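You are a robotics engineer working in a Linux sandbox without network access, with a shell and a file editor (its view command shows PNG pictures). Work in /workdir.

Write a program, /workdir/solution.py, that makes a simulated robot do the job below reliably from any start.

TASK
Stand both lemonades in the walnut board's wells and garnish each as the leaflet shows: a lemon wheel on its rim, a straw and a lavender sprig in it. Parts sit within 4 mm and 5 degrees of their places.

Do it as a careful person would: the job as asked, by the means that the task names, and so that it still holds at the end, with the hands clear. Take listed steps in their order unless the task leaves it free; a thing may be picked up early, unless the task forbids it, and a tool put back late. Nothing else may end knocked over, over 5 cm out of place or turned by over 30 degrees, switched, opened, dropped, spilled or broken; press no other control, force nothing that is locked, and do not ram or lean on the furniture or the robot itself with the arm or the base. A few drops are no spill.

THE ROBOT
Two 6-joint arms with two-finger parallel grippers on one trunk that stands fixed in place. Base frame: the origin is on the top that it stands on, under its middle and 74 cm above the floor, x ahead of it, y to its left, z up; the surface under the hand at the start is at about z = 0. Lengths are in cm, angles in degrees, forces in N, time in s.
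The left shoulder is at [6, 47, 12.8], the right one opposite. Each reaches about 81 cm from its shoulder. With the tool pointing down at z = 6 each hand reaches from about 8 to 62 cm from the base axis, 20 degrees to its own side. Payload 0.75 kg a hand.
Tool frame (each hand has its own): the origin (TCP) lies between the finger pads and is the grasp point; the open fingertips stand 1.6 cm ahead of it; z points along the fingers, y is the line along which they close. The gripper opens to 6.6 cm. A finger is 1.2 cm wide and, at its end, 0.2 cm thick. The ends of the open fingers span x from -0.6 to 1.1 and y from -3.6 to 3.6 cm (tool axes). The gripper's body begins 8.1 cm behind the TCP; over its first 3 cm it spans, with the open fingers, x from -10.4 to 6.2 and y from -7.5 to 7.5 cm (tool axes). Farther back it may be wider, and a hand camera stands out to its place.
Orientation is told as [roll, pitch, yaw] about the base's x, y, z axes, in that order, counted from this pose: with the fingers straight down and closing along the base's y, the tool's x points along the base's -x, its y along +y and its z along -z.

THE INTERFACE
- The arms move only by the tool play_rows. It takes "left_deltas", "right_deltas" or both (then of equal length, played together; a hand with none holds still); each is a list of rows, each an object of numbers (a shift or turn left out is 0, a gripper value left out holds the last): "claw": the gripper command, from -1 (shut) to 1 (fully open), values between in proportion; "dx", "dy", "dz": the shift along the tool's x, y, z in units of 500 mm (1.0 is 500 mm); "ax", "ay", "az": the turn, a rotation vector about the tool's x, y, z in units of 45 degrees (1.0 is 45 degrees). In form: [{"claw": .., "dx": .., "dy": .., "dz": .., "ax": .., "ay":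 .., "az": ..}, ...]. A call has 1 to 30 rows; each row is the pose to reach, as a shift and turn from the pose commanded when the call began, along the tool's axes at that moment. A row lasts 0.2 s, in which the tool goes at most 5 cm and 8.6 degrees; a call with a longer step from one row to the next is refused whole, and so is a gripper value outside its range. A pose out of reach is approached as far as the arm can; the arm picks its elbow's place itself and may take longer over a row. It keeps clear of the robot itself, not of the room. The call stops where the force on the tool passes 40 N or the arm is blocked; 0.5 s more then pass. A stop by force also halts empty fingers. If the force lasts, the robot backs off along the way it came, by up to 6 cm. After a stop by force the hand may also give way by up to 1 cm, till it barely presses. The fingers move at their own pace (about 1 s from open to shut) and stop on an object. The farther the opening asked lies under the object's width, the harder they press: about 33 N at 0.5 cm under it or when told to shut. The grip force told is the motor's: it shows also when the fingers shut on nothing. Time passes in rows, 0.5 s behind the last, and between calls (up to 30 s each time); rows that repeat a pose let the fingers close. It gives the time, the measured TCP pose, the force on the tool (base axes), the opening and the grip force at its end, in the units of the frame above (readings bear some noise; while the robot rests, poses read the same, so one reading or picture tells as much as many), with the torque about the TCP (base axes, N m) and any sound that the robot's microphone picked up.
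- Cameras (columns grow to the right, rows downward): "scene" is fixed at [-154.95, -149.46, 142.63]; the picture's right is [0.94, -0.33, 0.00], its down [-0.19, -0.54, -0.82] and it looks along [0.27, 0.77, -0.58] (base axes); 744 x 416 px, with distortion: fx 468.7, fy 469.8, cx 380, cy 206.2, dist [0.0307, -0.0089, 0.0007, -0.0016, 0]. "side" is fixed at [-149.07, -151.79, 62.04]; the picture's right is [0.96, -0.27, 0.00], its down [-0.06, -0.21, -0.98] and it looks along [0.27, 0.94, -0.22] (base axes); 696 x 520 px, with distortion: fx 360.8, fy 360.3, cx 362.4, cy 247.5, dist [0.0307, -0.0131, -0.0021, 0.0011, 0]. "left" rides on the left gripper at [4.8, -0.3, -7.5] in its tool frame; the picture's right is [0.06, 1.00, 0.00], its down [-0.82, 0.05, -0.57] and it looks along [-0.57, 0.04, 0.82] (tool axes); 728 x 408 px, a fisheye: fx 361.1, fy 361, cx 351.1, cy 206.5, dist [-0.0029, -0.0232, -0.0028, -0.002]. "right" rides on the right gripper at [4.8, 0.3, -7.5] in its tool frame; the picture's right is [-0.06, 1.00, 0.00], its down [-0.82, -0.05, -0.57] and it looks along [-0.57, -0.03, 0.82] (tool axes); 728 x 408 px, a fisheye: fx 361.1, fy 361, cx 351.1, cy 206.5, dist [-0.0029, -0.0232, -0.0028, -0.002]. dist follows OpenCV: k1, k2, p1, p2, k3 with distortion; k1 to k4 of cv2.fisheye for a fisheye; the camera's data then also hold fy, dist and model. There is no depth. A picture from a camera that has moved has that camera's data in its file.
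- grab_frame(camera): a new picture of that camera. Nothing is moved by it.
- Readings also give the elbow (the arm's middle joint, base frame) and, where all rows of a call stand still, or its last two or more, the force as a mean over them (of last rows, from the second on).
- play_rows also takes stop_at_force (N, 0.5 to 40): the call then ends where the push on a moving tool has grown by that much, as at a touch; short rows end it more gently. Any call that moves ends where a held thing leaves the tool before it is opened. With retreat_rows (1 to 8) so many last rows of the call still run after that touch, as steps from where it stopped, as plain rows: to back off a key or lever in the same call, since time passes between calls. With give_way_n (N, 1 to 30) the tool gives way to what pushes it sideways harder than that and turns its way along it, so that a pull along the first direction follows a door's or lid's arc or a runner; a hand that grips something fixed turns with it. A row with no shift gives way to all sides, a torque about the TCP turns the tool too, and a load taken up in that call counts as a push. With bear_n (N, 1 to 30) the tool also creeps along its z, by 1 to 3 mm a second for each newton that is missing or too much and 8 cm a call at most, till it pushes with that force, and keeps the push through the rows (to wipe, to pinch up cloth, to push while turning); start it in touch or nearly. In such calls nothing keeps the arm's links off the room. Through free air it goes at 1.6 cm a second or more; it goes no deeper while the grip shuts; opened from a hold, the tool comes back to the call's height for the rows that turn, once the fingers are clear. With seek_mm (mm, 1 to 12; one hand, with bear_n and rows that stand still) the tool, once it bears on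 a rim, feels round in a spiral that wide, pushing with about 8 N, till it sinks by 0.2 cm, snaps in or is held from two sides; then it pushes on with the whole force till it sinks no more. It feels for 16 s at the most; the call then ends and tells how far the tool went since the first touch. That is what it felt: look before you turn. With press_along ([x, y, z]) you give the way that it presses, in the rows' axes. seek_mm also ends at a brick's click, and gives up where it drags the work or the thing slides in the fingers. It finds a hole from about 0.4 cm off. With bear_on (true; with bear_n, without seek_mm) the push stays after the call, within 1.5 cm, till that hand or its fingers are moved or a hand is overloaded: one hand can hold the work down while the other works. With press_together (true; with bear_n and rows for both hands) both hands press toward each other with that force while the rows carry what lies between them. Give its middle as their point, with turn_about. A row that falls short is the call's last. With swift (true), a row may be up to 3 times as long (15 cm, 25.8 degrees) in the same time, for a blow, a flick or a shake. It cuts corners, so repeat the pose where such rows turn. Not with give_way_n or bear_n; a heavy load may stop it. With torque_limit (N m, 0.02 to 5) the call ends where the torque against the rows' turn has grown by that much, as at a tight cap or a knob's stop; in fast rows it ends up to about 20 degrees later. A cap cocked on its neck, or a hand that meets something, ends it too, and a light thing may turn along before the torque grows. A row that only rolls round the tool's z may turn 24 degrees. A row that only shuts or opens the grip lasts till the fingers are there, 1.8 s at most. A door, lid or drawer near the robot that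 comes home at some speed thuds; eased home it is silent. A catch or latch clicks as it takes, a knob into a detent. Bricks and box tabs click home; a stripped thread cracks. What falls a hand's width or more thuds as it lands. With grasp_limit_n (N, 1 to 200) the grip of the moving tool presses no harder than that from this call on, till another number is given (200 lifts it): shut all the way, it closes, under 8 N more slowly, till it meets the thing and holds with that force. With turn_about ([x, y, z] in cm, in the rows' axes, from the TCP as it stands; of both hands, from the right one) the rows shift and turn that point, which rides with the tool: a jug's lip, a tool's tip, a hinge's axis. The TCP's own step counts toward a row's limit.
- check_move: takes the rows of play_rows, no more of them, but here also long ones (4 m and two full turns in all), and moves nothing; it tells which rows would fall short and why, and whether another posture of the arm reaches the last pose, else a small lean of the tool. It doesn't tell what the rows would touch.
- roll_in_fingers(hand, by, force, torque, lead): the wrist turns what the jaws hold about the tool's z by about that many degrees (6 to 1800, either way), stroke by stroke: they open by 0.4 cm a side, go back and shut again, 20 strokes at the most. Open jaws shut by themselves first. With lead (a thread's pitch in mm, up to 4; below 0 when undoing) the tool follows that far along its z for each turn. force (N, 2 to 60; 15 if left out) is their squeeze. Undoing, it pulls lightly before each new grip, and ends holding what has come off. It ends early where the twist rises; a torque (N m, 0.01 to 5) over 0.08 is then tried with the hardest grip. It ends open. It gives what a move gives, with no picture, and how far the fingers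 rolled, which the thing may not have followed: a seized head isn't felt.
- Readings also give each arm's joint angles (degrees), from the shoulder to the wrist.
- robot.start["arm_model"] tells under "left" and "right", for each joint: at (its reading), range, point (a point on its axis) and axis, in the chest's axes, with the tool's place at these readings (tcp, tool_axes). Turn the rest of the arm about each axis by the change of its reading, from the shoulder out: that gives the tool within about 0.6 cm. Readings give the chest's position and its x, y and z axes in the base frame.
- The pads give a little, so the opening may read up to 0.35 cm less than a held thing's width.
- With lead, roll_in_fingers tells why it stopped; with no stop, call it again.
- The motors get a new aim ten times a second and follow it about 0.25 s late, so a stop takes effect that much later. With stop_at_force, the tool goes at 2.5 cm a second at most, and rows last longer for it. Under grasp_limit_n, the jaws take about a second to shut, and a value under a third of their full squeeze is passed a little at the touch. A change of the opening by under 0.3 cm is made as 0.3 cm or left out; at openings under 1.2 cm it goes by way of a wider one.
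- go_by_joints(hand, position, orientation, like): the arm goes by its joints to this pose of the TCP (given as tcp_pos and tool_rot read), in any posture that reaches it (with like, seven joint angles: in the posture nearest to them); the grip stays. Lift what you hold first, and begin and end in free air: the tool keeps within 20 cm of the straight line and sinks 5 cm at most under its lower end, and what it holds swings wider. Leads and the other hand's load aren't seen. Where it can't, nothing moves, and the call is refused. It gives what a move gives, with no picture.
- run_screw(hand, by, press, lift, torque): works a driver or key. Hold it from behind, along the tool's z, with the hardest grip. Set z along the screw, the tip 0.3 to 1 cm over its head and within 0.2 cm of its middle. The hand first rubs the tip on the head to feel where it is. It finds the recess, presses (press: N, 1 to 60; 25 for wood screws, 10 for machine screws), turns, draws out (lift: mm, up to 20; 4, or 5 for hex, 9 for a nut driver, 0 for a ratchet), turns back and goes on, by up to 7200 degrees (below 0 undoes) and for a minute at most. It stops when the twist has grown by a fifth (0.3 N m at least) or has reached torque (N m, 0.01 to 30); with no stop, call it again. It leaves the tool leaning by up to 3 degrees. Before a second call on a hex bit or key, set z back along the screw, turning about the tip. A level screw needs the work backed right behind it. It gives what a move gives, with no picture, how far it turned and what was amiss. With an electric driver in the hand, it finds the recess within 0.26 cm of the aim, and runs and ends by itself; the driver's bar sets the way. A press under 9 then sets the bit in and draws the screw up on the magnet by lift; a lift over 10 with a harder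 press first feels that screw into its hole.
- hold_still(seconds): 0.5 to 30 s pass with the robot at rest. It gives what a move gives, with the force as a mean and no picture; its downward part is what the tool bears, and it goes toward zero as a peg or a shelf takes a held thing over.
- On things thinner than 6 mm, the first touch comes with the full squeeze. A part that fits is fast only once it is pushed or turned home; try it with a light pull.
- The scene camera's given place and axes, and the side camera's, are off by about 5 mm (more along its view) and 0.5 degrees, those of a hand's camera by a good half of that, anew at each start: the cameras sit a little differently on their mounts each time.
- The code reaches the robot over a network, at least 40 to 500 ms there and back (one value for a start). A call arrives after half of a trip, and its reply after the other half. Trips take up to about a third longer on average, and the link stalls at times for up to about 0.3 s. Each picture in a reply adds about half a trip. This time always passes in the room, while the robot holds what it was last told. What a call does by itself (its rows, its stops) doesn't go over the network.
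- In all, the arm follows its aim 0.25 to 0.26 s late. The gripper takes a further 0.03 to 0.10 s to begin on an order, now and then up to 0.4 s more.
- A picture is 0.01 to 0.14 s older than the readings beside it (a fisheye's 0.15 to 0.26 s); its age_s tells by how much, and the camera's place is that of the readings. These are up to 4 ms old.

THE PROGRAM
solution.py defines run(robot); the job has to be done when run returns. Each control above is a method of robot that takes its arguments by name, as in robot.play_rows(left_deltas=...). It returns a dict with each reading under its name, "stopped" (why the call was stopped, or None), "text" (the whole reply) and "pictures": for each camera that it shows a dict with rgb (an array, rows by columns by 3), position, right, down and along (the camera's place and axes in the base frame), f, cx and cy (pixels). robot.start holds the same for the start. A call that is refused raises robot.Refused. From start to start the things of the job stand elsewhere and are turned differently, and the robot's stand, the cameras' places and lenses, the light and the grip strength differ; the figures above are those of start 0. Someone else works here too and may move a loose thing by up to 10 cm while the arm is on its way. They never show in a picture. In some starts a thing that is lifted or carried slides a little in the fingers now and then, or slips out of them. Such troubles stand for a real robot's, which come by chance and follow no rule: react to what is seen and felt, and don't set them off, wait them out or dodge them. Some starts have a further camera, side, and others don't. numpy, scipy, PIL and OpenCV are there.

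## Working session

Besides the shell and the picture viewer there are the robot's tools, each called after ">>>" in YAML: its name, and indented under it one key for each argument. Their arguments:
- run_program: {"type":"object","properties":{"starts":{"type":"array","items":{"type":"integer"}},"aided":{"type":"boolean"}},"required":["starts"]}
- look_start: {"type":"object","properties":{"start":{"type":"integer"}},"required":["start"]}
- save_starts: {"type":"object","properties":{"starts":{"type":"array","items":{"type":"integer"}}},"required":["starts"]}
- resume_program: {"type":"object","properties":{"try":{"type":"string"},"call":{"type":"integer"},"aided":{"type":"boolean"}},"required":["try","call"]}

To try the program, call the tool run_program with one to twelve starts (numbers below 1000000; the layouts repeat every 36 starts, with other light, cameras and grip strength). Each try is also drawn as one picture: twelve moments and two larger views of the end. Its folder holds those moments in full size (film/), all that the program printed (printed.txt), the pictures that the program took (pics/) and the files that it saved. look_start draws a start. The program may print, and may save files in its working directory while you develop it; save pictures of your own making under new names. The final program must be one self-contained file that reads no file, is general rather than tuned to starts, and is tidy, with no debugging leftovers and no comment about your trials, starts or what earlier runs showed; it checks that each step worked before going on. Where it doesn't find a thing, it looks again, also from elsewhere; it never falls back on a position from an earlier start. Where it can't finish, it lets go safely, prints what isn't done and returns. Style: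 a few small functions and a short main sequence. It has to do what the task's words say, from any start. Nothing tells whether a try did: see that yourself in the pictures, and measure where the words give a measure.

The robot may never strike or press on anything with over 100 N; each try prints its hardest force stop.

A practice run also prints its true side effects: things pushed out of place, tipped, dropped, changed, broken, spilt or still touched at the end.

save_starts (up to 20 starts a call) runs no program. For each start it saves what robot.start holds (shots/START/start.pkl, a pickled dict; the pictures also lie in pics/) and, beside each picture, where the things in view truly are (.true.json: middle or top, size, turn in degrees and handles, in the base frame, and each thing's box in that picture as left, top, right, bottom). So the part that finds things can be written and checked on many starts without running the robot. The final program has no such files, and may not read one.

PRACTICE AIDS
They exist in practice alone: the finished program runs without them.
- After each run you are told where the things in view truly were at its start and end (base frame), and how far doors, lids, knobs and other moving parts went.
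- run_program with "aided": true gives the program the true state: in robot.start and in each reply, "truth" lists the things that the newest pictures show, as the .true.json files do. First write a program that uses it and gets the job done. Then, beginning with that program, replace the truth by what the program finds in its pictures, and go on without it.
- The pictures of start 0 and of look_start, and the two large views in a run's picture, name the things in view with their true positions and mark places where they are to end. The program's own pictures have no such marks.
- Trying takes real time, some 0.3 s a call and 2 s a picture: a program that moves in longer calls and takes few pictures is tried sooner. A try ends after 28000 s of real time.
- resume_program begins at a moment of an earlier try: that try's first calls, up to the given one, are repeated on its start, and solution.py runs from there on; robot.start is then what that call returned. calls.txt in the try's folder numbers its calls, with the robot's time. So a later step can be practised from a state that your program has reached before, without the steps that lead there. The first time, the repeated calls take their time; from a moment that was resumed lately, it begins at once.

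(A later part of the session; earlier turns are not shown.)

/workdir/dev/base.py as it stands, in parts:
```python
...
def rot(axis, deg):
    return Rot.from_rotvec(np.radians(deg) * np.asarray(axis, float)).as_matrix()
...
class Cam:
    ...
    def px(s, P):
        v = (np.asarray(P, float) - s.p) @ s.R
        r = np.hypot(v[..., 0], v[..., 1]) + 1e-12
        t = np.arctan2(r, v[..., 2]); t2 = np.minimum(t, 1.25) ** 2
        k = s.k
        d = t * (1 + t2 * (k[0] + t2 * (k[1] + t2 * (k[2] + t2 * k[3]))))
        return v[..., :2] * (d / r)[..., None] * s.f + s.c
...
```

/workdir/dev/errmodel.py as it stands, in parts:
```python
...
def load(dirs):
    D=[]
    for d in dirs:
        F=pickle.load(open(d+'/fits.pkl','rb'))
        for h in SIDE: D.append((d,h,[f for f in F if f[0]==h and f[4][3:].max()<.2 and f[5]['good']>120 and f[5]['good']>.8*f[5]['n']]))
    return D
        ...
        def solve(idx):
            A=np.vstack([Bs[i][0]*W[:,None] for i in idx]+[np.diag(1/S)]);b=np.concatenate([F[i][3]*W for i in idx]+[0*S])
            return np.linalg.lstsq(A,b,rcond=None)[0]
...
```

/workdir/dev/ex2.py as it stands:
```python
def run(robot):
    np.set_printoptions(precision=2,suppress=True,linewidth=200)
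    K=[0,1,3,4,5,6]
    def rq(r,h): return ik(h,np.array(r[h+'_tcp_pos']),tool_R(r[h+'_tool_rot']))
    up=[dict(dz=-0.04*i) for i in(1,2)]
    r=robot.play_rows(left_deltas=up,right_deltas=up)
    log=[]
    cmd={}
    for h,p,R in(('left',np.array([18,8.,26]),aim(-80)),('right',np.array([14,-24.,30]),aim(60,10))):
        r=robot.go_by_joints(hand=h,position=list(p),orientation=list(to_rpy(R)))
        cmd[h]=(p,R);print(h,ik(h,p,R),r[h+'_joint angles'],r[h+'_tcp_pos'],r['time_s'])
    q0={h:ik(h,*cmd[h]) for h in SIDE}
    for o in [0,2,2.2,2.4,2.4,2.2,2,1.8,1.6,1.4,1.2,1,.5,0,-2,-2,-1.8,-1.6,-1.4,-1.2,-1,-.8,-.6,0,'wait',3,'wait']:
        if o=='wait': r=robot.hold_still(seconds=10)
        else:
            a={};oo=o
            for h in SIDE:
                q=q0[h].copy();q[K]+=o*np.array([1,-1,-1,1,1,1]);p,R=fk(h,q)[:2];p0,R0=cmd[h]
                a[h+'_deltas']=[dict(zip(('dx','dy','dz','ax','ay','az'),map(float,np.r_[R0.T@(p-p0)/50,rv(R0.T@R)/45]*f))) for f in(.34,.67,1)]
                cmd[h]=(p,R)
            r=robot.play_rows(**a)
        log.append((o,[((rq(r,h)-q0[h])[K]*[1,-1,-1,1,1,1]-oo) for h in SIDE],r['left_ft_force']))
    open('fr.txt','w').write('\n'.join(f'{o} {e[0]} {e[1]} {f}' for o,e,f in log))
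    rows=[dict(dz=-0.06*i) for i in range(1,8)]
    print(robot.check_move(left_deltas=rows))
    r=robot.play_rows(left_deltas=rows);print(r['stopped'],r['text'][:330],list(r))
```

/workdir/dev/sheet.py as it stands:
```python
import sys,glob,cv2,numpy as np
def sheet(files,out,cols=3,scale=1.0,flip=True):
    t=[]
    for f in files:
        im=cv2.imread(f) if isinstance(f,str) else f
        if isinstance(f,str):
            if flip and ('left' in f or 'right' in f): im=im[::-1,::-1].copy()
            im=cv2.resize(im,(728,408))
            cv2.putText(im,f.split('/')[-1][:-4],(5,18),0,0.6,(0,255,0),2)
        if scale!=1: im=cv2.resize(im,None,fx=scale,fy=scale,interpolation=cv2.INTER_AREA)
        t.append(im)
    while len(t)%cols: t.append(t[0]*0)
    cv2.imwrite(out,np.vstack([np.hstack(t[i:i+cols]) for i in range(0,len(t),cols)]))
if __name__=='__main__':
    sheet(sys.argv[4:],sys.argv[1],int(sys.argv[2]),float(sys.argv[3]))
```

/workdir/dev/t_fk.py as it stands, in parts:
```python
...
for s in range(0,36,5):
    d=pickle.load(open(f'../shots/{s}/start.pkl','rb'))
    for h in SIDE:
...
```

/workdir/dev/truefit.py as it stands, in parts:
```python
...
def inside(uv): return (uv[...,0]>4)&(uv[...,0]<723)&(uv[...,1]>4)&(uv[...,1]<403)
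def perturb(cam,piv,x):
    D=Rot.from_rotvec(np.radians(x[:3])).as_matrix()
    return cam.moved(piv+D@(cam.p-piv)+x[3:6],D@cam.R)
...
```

```bash
cd /workdir; cat runs/006*/fr.txt
```

```text
0 [-0.04 -1.5  -0.02 -0.11  0.18  0.15] [ 0.02 -0.86  0.09 -0.18  0.5   0.33] [0.7, -3.8, 1.3]
2 [-0.5  -1.32 -1.17  0.15 -0.49 -0.31] [-0.03 -0.79 -0.9  -0.34  0.1   0.04] [-0.3, -0.4, -2.4]
2.2 [-0.29 -1.43 -1.09 -0.07 -0.13 -0.09] [-0.07 -0.62 -0.77 -0.3   0.1   0.12] [-0.9, 0.5, -1.6]
2.4 [-0.31 -1.5  -0.89 -0.04 -0.09 -0.15] [-0.13 -0.69 -0.87 -0.31  0.09 -0.02] [0.6, 0.5, -1.8]
2.4 [-0.3  -1.54 -0.74 -0.04  0.03 -0.14] [-0.1  -0.69 -0.78 -0.32  0.17 -0.  ] [0.5, 0.0, -1.7]
2.2 [-0.02 -1.21 -0.64 -0.01 -0.06  0.1 ] [ 0.14 -0.51 -0.52 -0.11  0.31  0.04] [1.0, -3.9, 1.5]
2 [ 0.18 -1.   -0.47  0.2   0.02  0.29] [-0.13 -0.31 -0.34  0.22  0.17 -0.31] [-0.1, 0.3, -0.1]
1.8 [-0.04 -0.77 -0.33  0.4   0.21 -0.03] [ 0.01 -0.1  -0.11  0.11  0.27  0.17] [0.4, -2.5, 0.9]
1.6 [ 0.16 -0.64 -0.04  0.12  0.07  0.17] [ 0.13  0.07 -0.25  0.2   0.04  0.28] [0.2, -2.5, 2.3]
1.4 [ 0.15 -0.41  0.02  0.11  0.26  0.03] [ 0.32  0.12 -0.11  0.03  0.12  0.33] [-0.5, -1.5, 1.9]
1.2 [ 0.22 -0.23 -0.27  0.1   0.03  0.15] [ 0.03  0.13 -0.25  0.2   0.03 -0.03] [-1.1, 1.7, 0.1]
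1 [ 0.04 -0.19 -0.11  0.21 -0.07 -0.05] [ 0.08  0.15 -0.32  0.06 -0.04 -0.01] [-0.2, 0.4, 0.8]
0.5 [ 0.16 -0.21  0.03  0.14  0.09 -0.13] [ 0.13  0.06 -0.13  0.11 -0.02  0.14] [0.7, -0.5, 2.0]
0 [ 0.29 -0.35 -0.07 -0.06  0.07  0.28] [ 0.2  -0.08  0.02 -0.02 -0.06  0.1 ] [-0.7, 0.4, 0.4]
-2 [ 0.19 -0.39  0.21  0.23  0.08  0.27] [ 0.72 -0.03 -0.04  0.12  0.02  0.61] [0.8, -0.1, 1.1]
-2 [ 0.14 -0.46  0.19  0.21  0.08  0.22] [ 0.55 -0.12 -0.17  0.19 -0.01  0.45] [-0.2, -0.3, 1.0]
-1.8 [-0.05 -0.7  -0.02 -0.   -0.06  0.03] [ 0.31 -0.3  -0.42 -0.01 -0.25  0.22] [0.4, 1.5, -0.4]
-1.6 [-0.2  -0.89 -0.23  0.08 -0.12 -0.19] [ 0.04 -0.48 -0.71 -0.23 -0.21 -0.16] [0.7, -1.2, 0.1]
-1.4 [-0.33 -1.05 -0.49 -0.16 -0.05 -0.22] [-0.05 -0.67 -0.85 -0.08 -0.   -0.26] [-0.6, 0.2, -1.1]
-1.2 [-0.19 -1.25 -0.62 -0.25 -0.15 -0.17] [-0.02 -0.82 -0.9  -0.24 -0.1  -0.14] [1.2, -0.4, -1.0]
-1 [-0.17 -1.44 -0.79 -0.15 -0.17 -0.12] [-0.06 -0.69 -1.03 -0.12 -0.16 -0.08] [1.1, -0.5, -1.2]
-0.8 [-0.19 -1.48 -0.99 -0.04 -0.15 -0.09] [ 0.1  -0.9  -0.84 -0.39 -0.05  0.15] [0.7, -2.3, -0.4]
-0.6 [-0.25 -1.32 -1.13 -0.18 -0.33 -0.16] [ 0.21 -0.75 -0.95 -0.32 -0.17  0.36] [0.4, -2.6, -1.1]
0 [-0.25 -1.55 -1.22 -0.1  -0.36 -0.06] [ 0.12 -0.99 -0.88 -0.15 -0.09  0.27] [0.0, -0.5, -2.6]
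wait [-0.28 -1.26 -0.97 -0.04 -0.32 -0.08] [ 0.2  -0.93 -0.52 -0.13  0.01  0.33] [0.5, -1.0, -1.2]
3 [ 0.04 -1.49 -1.05 -0.38 -0.23 -0.13] [ 0.44 -0.51 -0.95 -0.59  0.02  0.44] [-0.3, 0.2, -1.7]
wait [ 0.01 -1.18 -0.79 -0.23 -0.16 -0.13] [ 0.48 -0.41 -0.66 -0.59  0.1   0.46] [1.3, -1.0, -0.1]
```

```bash
mkdir -p /workdir/src && cd /workdir/src && cat > a_geom.py <<'EOF'
"""Two garnished lemonades on the walnut board.

Both arms first calibrate themselves on the board with their hand cameras. The left arm then
stands the glasses in the wells, the right arm sets the lemon wheels and the straws, and the left
arm adds the lavender. Every step is aimed by sight and checked afterwards.

Lengths are in cm and angles in degrees. A pose is [x, y, z, yaw, pitch, tilt] of the TCP: the
fingers point down, lean by pitch toward the heading yaw, and by tilt to its left.
"""
import cv2
import numpy as np
from scipy.ndimage import gaussian_filter, gaussian_filter1d, map_coordinates
from scipy.optimize import least_squares
from scipy.spatial.transform import Rotation

X, Y, Z = np.eye(3)
DOWN = np.diag([-1.0, 1.0, -1.0])
SIDE = {"left": 1, "right": -1}
UPPER_ARM, FOREARM, HAND, KINK = 30.594, 30.0, 19.97, 11.31
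JOINT_LOW = np.array([-170, -100, 16, -165, 22, -168])
JOINT_HIGH = np.array([170, 66, 165, 165, 122, 168])
FRICTION = np.array([0.17, 0.5, 0.5, 0.15, 0.13, 0.15])  # half of each joint's dead band


class Trouble(Exception):
    """A step cannot be done as planned."""


# ---------------------------------------------------------------- geometry

def unit(v):
    return v / (np.linalg.norm(v, axis=-1, keepdims=True) + 1e-12)


def dot(a, b):
    return np.sum(a * b, -1)


def turn(vector):
    """Rotation matrices for rotation vectors in degrees."""
    return Rotation.from_rotvec(np.radians(vector)).as_matrix()


def turned_by(R):
    return np.degrees(Rotation.from_matrix(R).as_rotvec())


def about(axis, angle):
    return turn(np.multiply.outer(angle, axis))


def heading(angle):
    return about(Z, angle) @ X


def bearing(v):
    return np.degrees(np.arctan2(v[..., 1], v[..., 0]))


def wrap(angle, middle=0.0, period=360.0):
    return (angle - middle + period / 2) % period - period / 2 + middle


def ring(n):
    return heading(np.arange(n) * 360.0 / n)


def axes_of(pose):
    """The tool's axes at a pose, as columns."""
    return about(Z, pose[..., 3]) @ about(Y, -pose[..., 4]) @ about(X, pose[..., 5]) @ DOWN


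def pose_of(hand, p, R):
    yaw, pitch, tilt = Rotation.from_matrix(R @ DOWN).as_euler("ZYX", degrees=True).T
    return np.concatenate([p, np.stack([wrap(yaw, -65 * SIDE[hand]), -pitch, tilt], -1)], -1)


def shoulder(hand):
    return np.array([6.0, 47.0 * SIDE[hand], 12.8])


def forward(hand, q):
    """TCP, tool axes, elbow and wrist for joint angles."""
    s, (q1, q2, q3, q4, q5, q6) = SIDE[hand], np.moveaxis(q, -1, 0)
    waist = about(Z, -s * q1)
    elbow = shoulder(hand) + UPPER_ARM * (waist @ about(Y, q2 + KINK))[..., 2]
    fore = waist @ about(Y, q2 + q3)
    wrist = elbow + FOREARM * fore[..., 2]
    R = fore @ about(Z, -s * q4) @ about(Y, q5) @ about(Z, -s * q6)
    return wrist + HAND * R[..., 2], R, elbow, wrist


def inverse(hand, p, R):
    """Joint angles for a TCP and tool axes; out of reach, the elbow comes out past its limit."""
    s, w = SIDE[hand], p - HAND * R[..., 2] - shoulder(hand)
    d = np.linalg.norm(w, axis=-1)
    lean = np.degrees(np.arccos(w[..., 2] / d))
    up, down = (np.degrees(np.arccos(np.clip((a * a + d * d - b * b) / (2 * a * d), -1, 1)))
                for a, b in ((UPPER_ARM, FOREARM), (FOREARM, UPPER_ARM)))
    fore = about(Z, bearing(w)) @ about(Y, lean + down)
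    W = np.swapaxes(fore, -1, -2) @ R
    q4 = np.degrees(np.arctan2(W[..., 1, 2], W[..., 0, 2]))
    q5 = np.degrees(np.arccos(np.clip(W[..., 2, 2], -1, 1)))
    q6 = np.degrees(np.arctan2(W[..., 2, 1], -W[..., 2, 0]))
    return np.stack([-s * bearing(w), lean - up - KINK, up + down + KINK, -s * q4, q5, -s * q6], -1)


class Camera:
    """A fisheye picture and where it was taken from."""

    def __init__(self, picture, p, R):
        self.picture, self.p, self.R = picture, p, R
        self.focal = np.array([picture["f"], picture["fy"]])
        self.middle = np.array([picture["cx"], picture["cy"]])
        self.size = np.array(picture["rgb"].shape[1::-1])

    def stretch(self, angle):
        return np.polyval(np.r_[self.picture["dist"][::-1], 1], np.minimum(angle, 1.25) ** 2)

    def pixels(self, points):
        v = (points - self.p) @ self.R
        angle = np.arctan2(np.hypot(v[..., 0], v[..., 1]), v[..., 2])
        return unit(v[..., :2]) * (angle * self.stretch(angle))[..., None] * self.focal + self.middle

    def rays(self, pixels):
        m = (pixels - self.middle) / self.focal
        angle = radius = np.linalg.norm(m, axis=-1, keepdims=True)
        for _ in range(8):
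            angle = radius / self.stretch(angle)
        return np.concatenate([unit(m) * np.sin(angle), np.cos(angle)], -1) @ self.R.T

    def holds(self, pixels, margin=3):
        return np.all((pixels > margin) & (pixels < self.size - 1 - margin), -1)
EOF
cat > ../dev/ex3.py <<'EOF'
import pickle
np.set_printoptions(precision=2,suppress=True,linewidth=200)
class Arm:
    def __init__(self, robot, hand):
        self.robot, self.hand = robot, hand
        self.offsets, self.shift = np.zeros(6), np.zeros(3)
        self.slack = np.zeros(6)
        self.read(robot.start)
    def read(self, reply):
        self.reply=reply
        R = Rotation.from_euler("xyz", reply[self.hand + "_tool_rot"], degrees=True).as_matrix() @ DOWN
        self.q = inverse(self.hand, np.array(reply[self.hand + "_tcp_pos"]), R)
    @property
    def pose(self):
        p, R = forward(self.hand, self.q + self.offsets)[:2]
        return pose_of(self.hand, p + self.shift, R)
    def joints(self, poses):
        return inverse(self.hand, poses[..., :3] - self.shift, axes_of(poses)) - self.offsets
    def sag(self,q):
        _,_,el,wr=forward(self.hand,q);sh=shoulder(self.hand)
        r=lambda v:np.hypot(v[...,0],v[...,1])
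        s=np.zeros_like(q);s[...,1]=.02*r(wr-sh);s[...,2]=.017*r(wr-el)
        return s
    def play(self, qs, relax=True, **options):
        slack, last, aims = self.slack, self.q, [self.q + FRICTION * self.slack]
        for q in qs:
            slack = np.clip(slack + (q - last) / 0.05, -1, 1)
            last = q
            aims.append(q + FRICTION * slack)
        aims += [aims[-1]]*self.dwell
        if relax:
            slack = 0 * slack
            aims += [last]
        aims=np.array(aims)
        p, R = forward(self.hand, aims-self.sag(aims))[:2]
        rows = np.c_[(p[1:] - p[0]) @ R[0] / 50, turned_by(R[0].T @ R[1:]) / 45]
        rows = [dict(zip(("dx", "dy", "dz", "ax", "ay", "az"), row)) for row in rows.tolist()]
        self.read(self.robot.play_rows(**{self.hand + "_deltas": rows}, **options))
        self.slack = np.clip(slack + (last - self.q) / FRICTION, -1, 1)
    def line(self, goal, step=2.5,**o):
        a=self.pose;d=goal-a
        n=int(np.ceil(max(np.linalg.norm(d[:3])/step,np.abs(d[3:]).sum()/5,1)))
        qs=self.joints(a+np.arange(1,n+1)[:,None]/n*d)
        for i in range(0,n,25): self.play(qs[i:i+25],**o)
    def claw(self,v):
        self.read(self.robot.play_rows(**{self.hand + "_deltas": [dict(claw=v)]*3}))
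def run(robot):
    A={h:Arm(robot,h) for h in SIDE};out=[];rng=np.random.default_rng(0);pics=[]
    for a in A.values(): a.dwell=2
    for h,p in(('left',[18,8,27,-80,20,0]),('right',[14,-28,30,10,20,0])):
        a=A[h];a.line(a.pose+[0,0,4,0,0,0]);p=np.array(p,float)
        for relax,dwell in((True,2),(True,1),(False,0)):
            a.dwell=dwell;E=[]
            for k in range(8):
                g=p+np.r_[rng.normal(0,[.25,3][k%2],3)*[1,1,.5],0,0,0];e=[]
                if k%2==0: g=a.pose+g-p
                for it in range(4):
                    a.line(g,relax=relax);e.append(np.linalg.norm((a.pose-g)[:3]))
                p0=a.pose;a.read(robot.hold_still(seconds=3));e.append(np.linalg.norm((a.pose-p0)[:3]));E.append(e)
            E=np.array(E);out.append(f'{h} {relax} {dwell} small {E[::2].mean(0)} big {E[1::2].mean(0)} max {E.max(0)}')
    for a in A.values(): a.dwell=2
    L,R=A['left'],A['right']
    L.line(np.array([20,16,33,-90,40,0.]));
    for rp in([20,-8,33,90,10,0],[20,-8,33,10,0,0],[20,-8,33,170,0,0],[20,-6,33,90,55,0]):
        R.line(np.array(rp,float));R.line(np.array(rp,float))
        pics.append((robot.grab_frame(camera='left')['pictures']['left'],R.reply))
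    L.line(np.array([24,30,32,-30,-10,0.]));R.line(np.array([18,-30,32,30,-15,0.]))
    for h in SIDE:
        for v in(1,.5,0,-.5,-.8,-1):
            A[h].claw(v);A[h].claw(v);pics.append((robot.grab_frame(camera=h)['pictures'][h],A[h].reply));out.append(f"{v} {A[h].reply[h+'_finger_gap']}")
    open('out.txt','w').write('\n'.join(out));pickle.dump(pics,open('pics.pkl','wb'))
EOF
cat a_geom.py ../dev/ex3.py > ../solution.py
```

```text
(no output)
```

>>> run_program:
  starts: [15]

```text
start 15: the program ran to its end; ended at 519 s after 296 calls; force stops 0; side effects: none; picture: runs/007_start15/film.png
truly, at the start (base frame, cm): walnut serving board middle [16.4, -4.0, 0.9], turned -78.0 degrees; slim lemonade glass middle [-2.9, 16.0, 7.5], turned -58.0 degrees; slit lemon wheel middle [-0.7, -28.0, 3.2], turned 30.0 degrees; copper straw middle [18.1, -30.7, 10.6], turned -86.0 degrees; cut lavender sprig middle [8.7, 19.2, 11.2], turned -125.0 degrees; slim lemonade glass middle [9.8, 33.2, 7.5], turned -86.0 degrees; slit lemon wheel middle [2.1, -32.8, 3.2], turned 30.0 degrees; copper straw middle [18.6, -36.3, 10.6], turned -86.0 degrees; cut lavender sprig middle [25.4, 17.8, 11.2], turned -102.0 degrees; bamboo straw holder middle [18.4, -33.5, 2.5], turned -86.0 degrees; white bud vase middle [24.9, 20.3, 3.5], turned -100.0 degrees; white bud vase middle [9.6, 21.6, 3.5], turned -124.0 degrees; steel garnish dish middle [3.6, -28.7, 1.8], turned -60.0 degrees
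truly, at the end (base frame, cm): walnut serving board middle [16.4, -4.0, 0.9], turned -78.0 degrees; slim lemonade glass middle [-2.9, 16.0, 7.5], turned -58.0 degrees; slit lemon wheel middle [-0.7, -28.0, 3.2], turned 30.0 degrees; copper straw middle [18.1, -30.7, 10.6], turned -86.0 degrees; cut lavender sprig middle [8.7, 19.2, 11.2], turned -125.0 degrees; slim lemonade glass middle [9.8, 33.2, 7.5], turned -86.0 degrees; slit lemon wheel middle [2.1, -32.8, 3.2], turned 30.0 degrees; copper straw middle [18.6, -36.3, 10.6], turned -86.0 degrees; cut lavender sprig middle [25.4, 17.8, 11.2], turned -102.0 degrees; bamboo straw holder middle [18.4, -33.5, 2.5], turned -86.0 degrees; white bud vase middle [24.9, 20.3, 3.5], turned -100.0 degrees; white bud vase middle [9.6, 21.6, 3.5], turned -124.0 degrees; steel garnish dish middle [3.6, -28.7, 1.8], turned -60.0 degrees; leaflet middle [45.7, -2.8, 13.3], turned -83.0 degrees
```

```bash
cd /workdir/dev; cat ../runs/007*/out.txt; F=$(ls ../runs/007*/pics/*.png | grep -v 000_); python3 sheet.py /tmp/a.png 2 1 $(echo "$F" | sed -n '1,5p;7p;9,10p')
```

```text
left True 2 small [0.27 0.13 0.14 0.11 0.05] big [0.23 0.14 0.14 0.14 0.04] max [0.34 0.29 0.26 0.21 0.11]
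left True 1 small [0.18 0.16 0.11 0.11 0.04] big [0.3  0.12 0.09 0.09 0.02] max [0.4  0.31 0.21 0.17 0.05]
left False 0 small [0.14 0.1  0.08 0.06 0.05] big [0.2  0.14 0.11 0.11 0.07] max [0.35 0.19 0.14 0.25 0.12]
right True 2 small [0.2  0.17 0.09 0.13 0.02] big [0.16 0.12 0.11 0.11 0.05] max [0.27 0.25 0.16 0.24 0.09]
right True 1 small [0.14 0.1  0.14 0.11 0.03] big [0.21 0.12 0.1  0.07 0.03] max [0.25 0.14 0.18 0.15 0.05]
right False 0 small [0.12 0.08 0.17 0.13 0.09] big [0.22 0.16 0.11 0.13 0.05] max [0.36 0.25 0.25 0.19 0.11]
1 6.6
0.5 5.0
0 3.3
-0.5 1.71
-0.8 0.6
-1 0.0
1 6.6
0.5 5.0
0 3.3
-0.5 1.71
-0.8 0.6
-1 0.0
```

View /tmp/a.png

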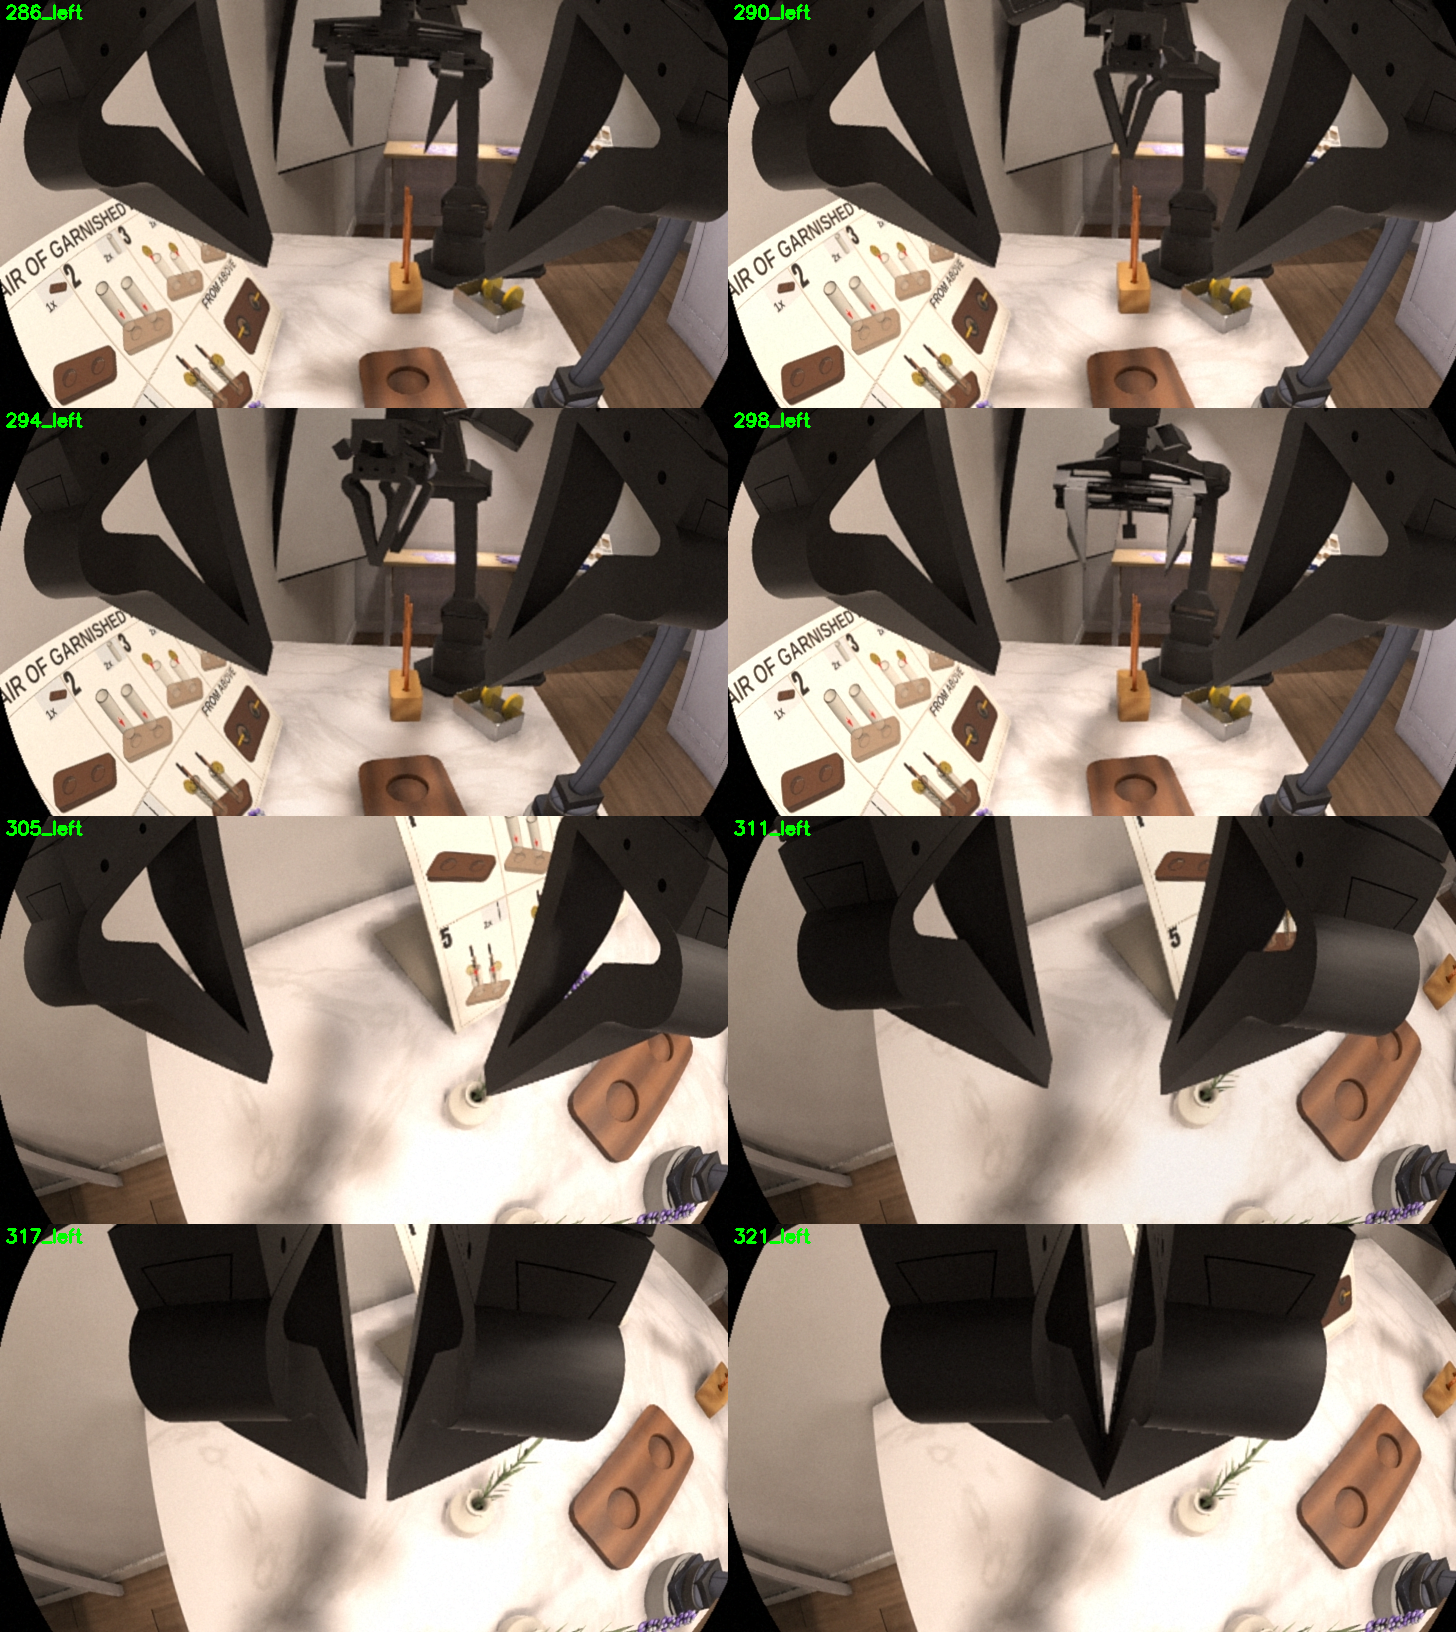

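```bash
cd /workdir/dev; cat > fingerfit.py <<'EOF'
import sys,pickle;sys.path.insert(0,'../src')
from a_geom import *
from scipy.sparse import lil_matrix
np.set_printoptions(precision=2,suppress=True,linewidth=200)
def toolcam(pic,rd,h):
    Rt=Rotation.from_euler('xyz',rd[h+'_tool_rot'],degrees=True).as_matrix()@DOWN
    R=Rotation.from_matrix(np.array([pic['right'],pic['down'],pic['along']]).T).as_matrix()
    return Camera(pic,Rt.T@(pic['position']-rd[h+'_tcp_pos']),Rt.T@R)
P=pickle.load(open('../runs/007_start15/pics.pkl','rb'))[4:]
V=[(toolcam(p,rd,h),rd[h+'_finger_gap'],(15,h)) for (p,rd),h in zip(P,['left']*6+['right']*6)]
def tri(u1,u2):
    A=np.zeros((3,3));b=np.zeros(3)
    for (c,g,_),u in((V[0],u1),(V[4],u2)):
        d=c.rays(np.array([727-u[0],407-u[1]],float));M=np.eye(3)-np.outer(d,d);A+=M;b+=M@(c.p-Y*g/2)
    return np.linalg.solve(A,b)
for n,a,b in(('tip',(267,266),(365,275)),('tip2',(273,240),(368,250)),('bulge',(24,140),(130,135)),('bulgebot',(70,189),(185,197)),('junc',(115,190),(220,197)),('sh',(27,108),(139,85)),('hole',(104,50),(316,27))): print(n,tri(a,b))
for s in range(36):
    d=pickle.load(open(f'../shots/{s}/start.pkl','rb'))
    for h in SIDE: V.append((toolcam(d['pictures'][h],d,h),d[h+'_finger_gap'],(s,h)))
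keys=sorted({v[2] for v in V});A=tri((267,266),(365,275));B=tri((273,240),(368,250))
c=V[0][0]
def onray(u,y):
    d=c.rays(np.array([727-u[0],407-u[1]],float));return c.p+d*(y+3.3-c.p[1])/d[1]-Y*3.3
C=onray((200,10),B[1]+.3);D=onray((125,195),A[1]+1.6);print(C,D)
x=np.r_[A,B,C,D,np.zeros(6*len(keys))]
def pts(x,g):
    A,B,C,D=x[:12].reshape(4,3);out=[];T=[]
    for a,b,n in((D,A,12),(A,B,4),(B,C,14)):
        t=(np.arange(n)[:,None]+.5)/n*.8+.1;out.append(a+t*(b-a));T.append(np.tile(unit(b-a),(n,1)))
    p=np.vstack(out)+Y*g/2;T=np.vstack(T);m=[1,-1,1]
    return np.vstack([p,p*m]),np.vstack([T,-T*m])
def cam(x,v):
    m=x[12+6*keys.index(v[2]):][:6];c=v[0];return Camera(c.picture,c.p+m[:3],turn(m[3:])@c.R)
for L in(22,10,4,2,2):
    O=[]
    for v in V:
        if v[1]<1: continue
        c=cam(x,v);p,T=pts(x,v[1]);u=c.pixels(p);t=unit(c.pixels(p+.02*T)-u);n=np.c_[t[:,1],-t[:,0]]
        n*=np.sign(n[20,0]*(350-u[20,0]))
        d=np.arange(-L-4,L+4.01,.25);uv=u[:,None]+d[:,None]*n[:,None]
        pr=map_coordinates(c.picture['rgb'].mean(2),[uv[...,1],uv[...,0]],order=1,mode='nearest')
        g=gaussian_filter1d(pr,2.5,axis=1,order=1)*4*(np.roll(pr,14,1)<75);g[:,:16]=0;g[:,-16:]=0;j=g.argmax(1);k=(g.max(1)>15)&c.holds(u)
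        O.append((v,k,(u+d[j][:,None]*n)[k],n[k]))
    def res(x): return np.concatenate([dot(cam(x,v).pixels(pts(x,v[1])[0][k])-u,n) for v,k,u,n in O]+[(x[12:].reshape(-1,6)/([.2]*3+[.3]*3)).ravel()*.3,[(x[8]-C[2])*10,(x[11]-D[2])*10]])
    S=lil_matrix((len(res(x)),len(x)));r=0
    for v,k,u,n in O: i=12+6*keys.index(v[2]);S[r:r+len(u),i:i+6]=1;r+=len(u)
    for i in range(12,len(x)): S[r+i-12,i]=1
    S[:,:12]=1
    o=least_squares(res,x,jac_sparsity=S,loss='soft_l1',f_scale=.5,max_nfev=15,x_scale='jac');x=o.x;print(L,r,np.median(abs(o.fun[:r])))
print(x[:12].reshape(4,3));M=x[12:].reshape(-1,6);print(M.mean(0),M.std(0),abs(M).max(0))
for h in SIDE:
    G=np.array([v[0].p for v in V[12:] if v[2][1]==h]);m=np.array([M[keys.index(v[2])] for v in V[12:] if v[2][1]==h]);print(h,G.mean(0),G.std(0),m.mean(0),(G+m[:,:3]).std(0))
EOF
time python3 fingerfit.py
```

```text
tip [0.52 0.1  2.16]
tip2 [-0.32  0.07  2.11]
bulge [ 2.14  2.65 -5.06]
bulgebot [ 1.99  2.57 -3.53]
junc [ 0.98  2.82 -2.11]
sh [ 1.77  2.5  -5.49]
hole [ 1.34  0.35 -5.82]
[-1.44  0.37 -4.97] [ 1.52  1.7  -2.77]
22 4354 1.0273399727842032
10 4357 0.5310388859941664
4 4237 0.25654742702212585
2 4222 0.13259656001661813
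2 4267 0.13171693468901266
[[ 0.86  0.03  1.7 ]
 [-0.13 -0.01  1.58]
 [-2.42  0.64 -4.7 ]
 [ 1.71  2.17 -2.78]]
[-0.    0.01 -0.06 -0.07 -0.01 -0.05] [0.26 0.2  0.34 0.29 0.18 0.41] [0.58 0.5  2.05 1.38 0.51 2.17]
left [ 4.73 -0.29 -7.49] [0.1  0.13 0.02] [ 0.01 -0.01 -0.02 -0.23 -0.04 -0.23] [0.23 0.18 0.25]
right [ 4.75  0.29 -7.46] [0.05 0.04 0.01] [-0.01  0.04 -0.1   0.08  0.02  0.13] [0.25 0.17 0.41]
real	0m12.310s
user	0m12.396s
sys	0m0.084s
```

```bash
cd /workdir/dev; cat > colours.py <<'EOF'
from errmodel import *
D=load(sorted(glob.glob('../runs/00[45]_*')))
def wb(rgb):
    f=rgb[::4,::4].reshape(-1,3).astype(np.float32)+1
    l=f.mean(1);m=(l>110)&(f.max(1)<250)&(f.max(1)<1.35*f.min(1))
    return np.median(f[m]/l[m][:,None],0)
for d,h,F in D:
    tr=pickle.load(open(d+'/log.pkl','rb'))[0][1]['truth'];S={}
    W=[]
    for f in F:
        cam=perturb(Cam(f[2]),np.array(f[1][h+'_tcp_pos']),f[3]);w=wb(f[2]['rgb']);W.append(w);im=(f[2]['rgb']+6.)/w
        for t in tr:
            c=np.array(t['centre']);R=rot(Z,t['yaw']);n=t['name'];g=np.random.rand(60,3)*2-1
            if 'board' in n: k,P='board',c+g*[11,5,0]@R.T+Z*.8
            elif 'holder' in n: k,P='holder',c+g*[4.5,2,0]@R.T+Z*2.5
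            elif 'wheel' in n: k,P='wheel',c+g*[1.3,.1,.6]@R.T+Z*1.3
            elif 'straw' in n: k,P='straw',c+g*[.1,.1,6]+Z*2
            elif 'glass' in n: k,P='drink',c+g*[1.4,1.4,0]+Z*3
            elif 'sprig' in n: k,P='flower',c+(8.5+g[:,:1]*1.5)*(R@rot(Y,23)@Z)
            else: continue
            if np.linalg.norm(c-cam.p)>48: continue
            u=cam.px(P);u=u[inside(u)].round().astype(int);v=im[u[:,1],u[:,0]];v=v[v.max(1)>(75 if k!='drink' else 0)] if len(v) else v
            if k=='drink' and len(v): v=v[v[:,2]>1.15*v[:,1]]
            S.setdefault(k,[]).append(v)
    s=f'{d[-7:]} {h[0]} wb{np.mean(W,0)[[0,2]]}±{np.std(W,0)[2]:.2f}'
    for k in (('board','drink','flower') if h=='left' else ('board','holder','wheel','straw')):
        v=np.vstack(S[k]);l=np.log(v)
        q=lambda a:'%d/%d/%d'%tuple(np.percentile(a*100,[10,50,90]))
        if len(v): s+=f' |{k[:3]} rg {q(l[:,0]-l[:,1])} gb {q(l[:,1]-l[:,2])}'
    print(s)
EOF
python3 colours.py
```

```text
_start0 l wb[1.04 0.96]±0.01 |boa rg 20/27/31 gb 12/20/25 |dri rg 27/49/68 gb -72/-46/-18 |flo rg -3/0/13 gb -41/-2/2
_start0 r wb[1.1 0.9]±0.01 |boa rg 11/19/26 gb 6/15/22 |hol rg 15/22/39 gb 30/38/54 |whe rg -8/3/11 gb 42/76/121 |str rg 40/46/59 gb 39/50/76
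start12 l wb[1.08 0.92]±0.00 |boa rg 19/25/29 gb 12/18/23 |dri rg 24/51/71 gb -76/-55/-20 |flo rg -3/-1/13 gb -7/-1/4
start12 r wb[1.08 0.92]±0.00 |boa rg 18/24/29 gb 13/18/26 |hol rg 15/22/42 gb 28/39/49 |whe rg -2/7/14 gb 30/62/99 |str rg 41/50/60 gb 39/55/79
start19 l wb[1.05 0.97]±0.00 |boa rg 21/26/30 gb 13/19/25 |dri rg 20/57/71 gb -78/-64/-22 |flo rg -3/0/0 gb -2/0/4
start19 r wb[1.04 0.97]±0.00 |boa rg 14/21/26 gb 10/16/22 |hol rg 16/22/36 gb 32/38/49 |whe rg -1/8/17 gb 34/68/116 |str rg 42/48/59 gb 40/50/74
_start2 l wb[1.08 0.93]±0.00 |boa rg 22/28/33 gb 14/20/26 |dri rg 24/50/71 gb -72/-44/-16 |flo rg -3/1/22 gb -27/-1/13
_start2 r wb[1.09 0.92]±0.00 |boa rg 14/20/26 gb 10/15/22 |hol rg 13/20/36 gb 27/35/51 |whe rg -1/7/12 gb 40/77/114 |str rg 37/45/57 gb 35/48/69
start24 l wb[1.05 0.96]±0.00 |boa rg 24/29/33 gb 15/21/26 |dri rg 19/34/73 gb -75/-33/-17 |flo rg -3/0/4 gb -5/0/4
start24 r wb[1.07 0.94]±0.01 |boa rg 14/20/25 gb 8/15/20 |hol rg 15/22/41 gb 33/39/57 |whe rg -4/3/16 gb 23/61/111 |str rg 43/50/61 gb 43/55/80
start28 l wb[1.08 0.93]±0.00 |boa rg 21/26/30 gb 13/18/24 |dri rg 19/39/70 gb -74/-41/-17 |flo rg -1/0/17 gb -6/0/5
start28 r wb[1.09 0.91]±0.01 |boa rg 14/23/31 gb 11/18/26 |hol rg 9/19/42 gb 29/34/59 |whe rg -9/3/14 gb 30/58/102 |str rg 42/48/64 gb 48/56/91
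_start6 l wb[1.05 0.94]±0.01 |boa rg 20/26/30 gb 14/20/26 |dri rg 19/29/67 gb -67/-26/-16 |flo rg -4/0/19 gb -4/1/16
_start6 r wb[1.08 0.93]±0.01 |boa rg 16/22/28 gb 13/18/26 |hol rg 12/20/38 gb 29/36/52 |whe rg -5/2/17 gb 29/63/113 |str rg 40/48/61 gb 38/53/80
```

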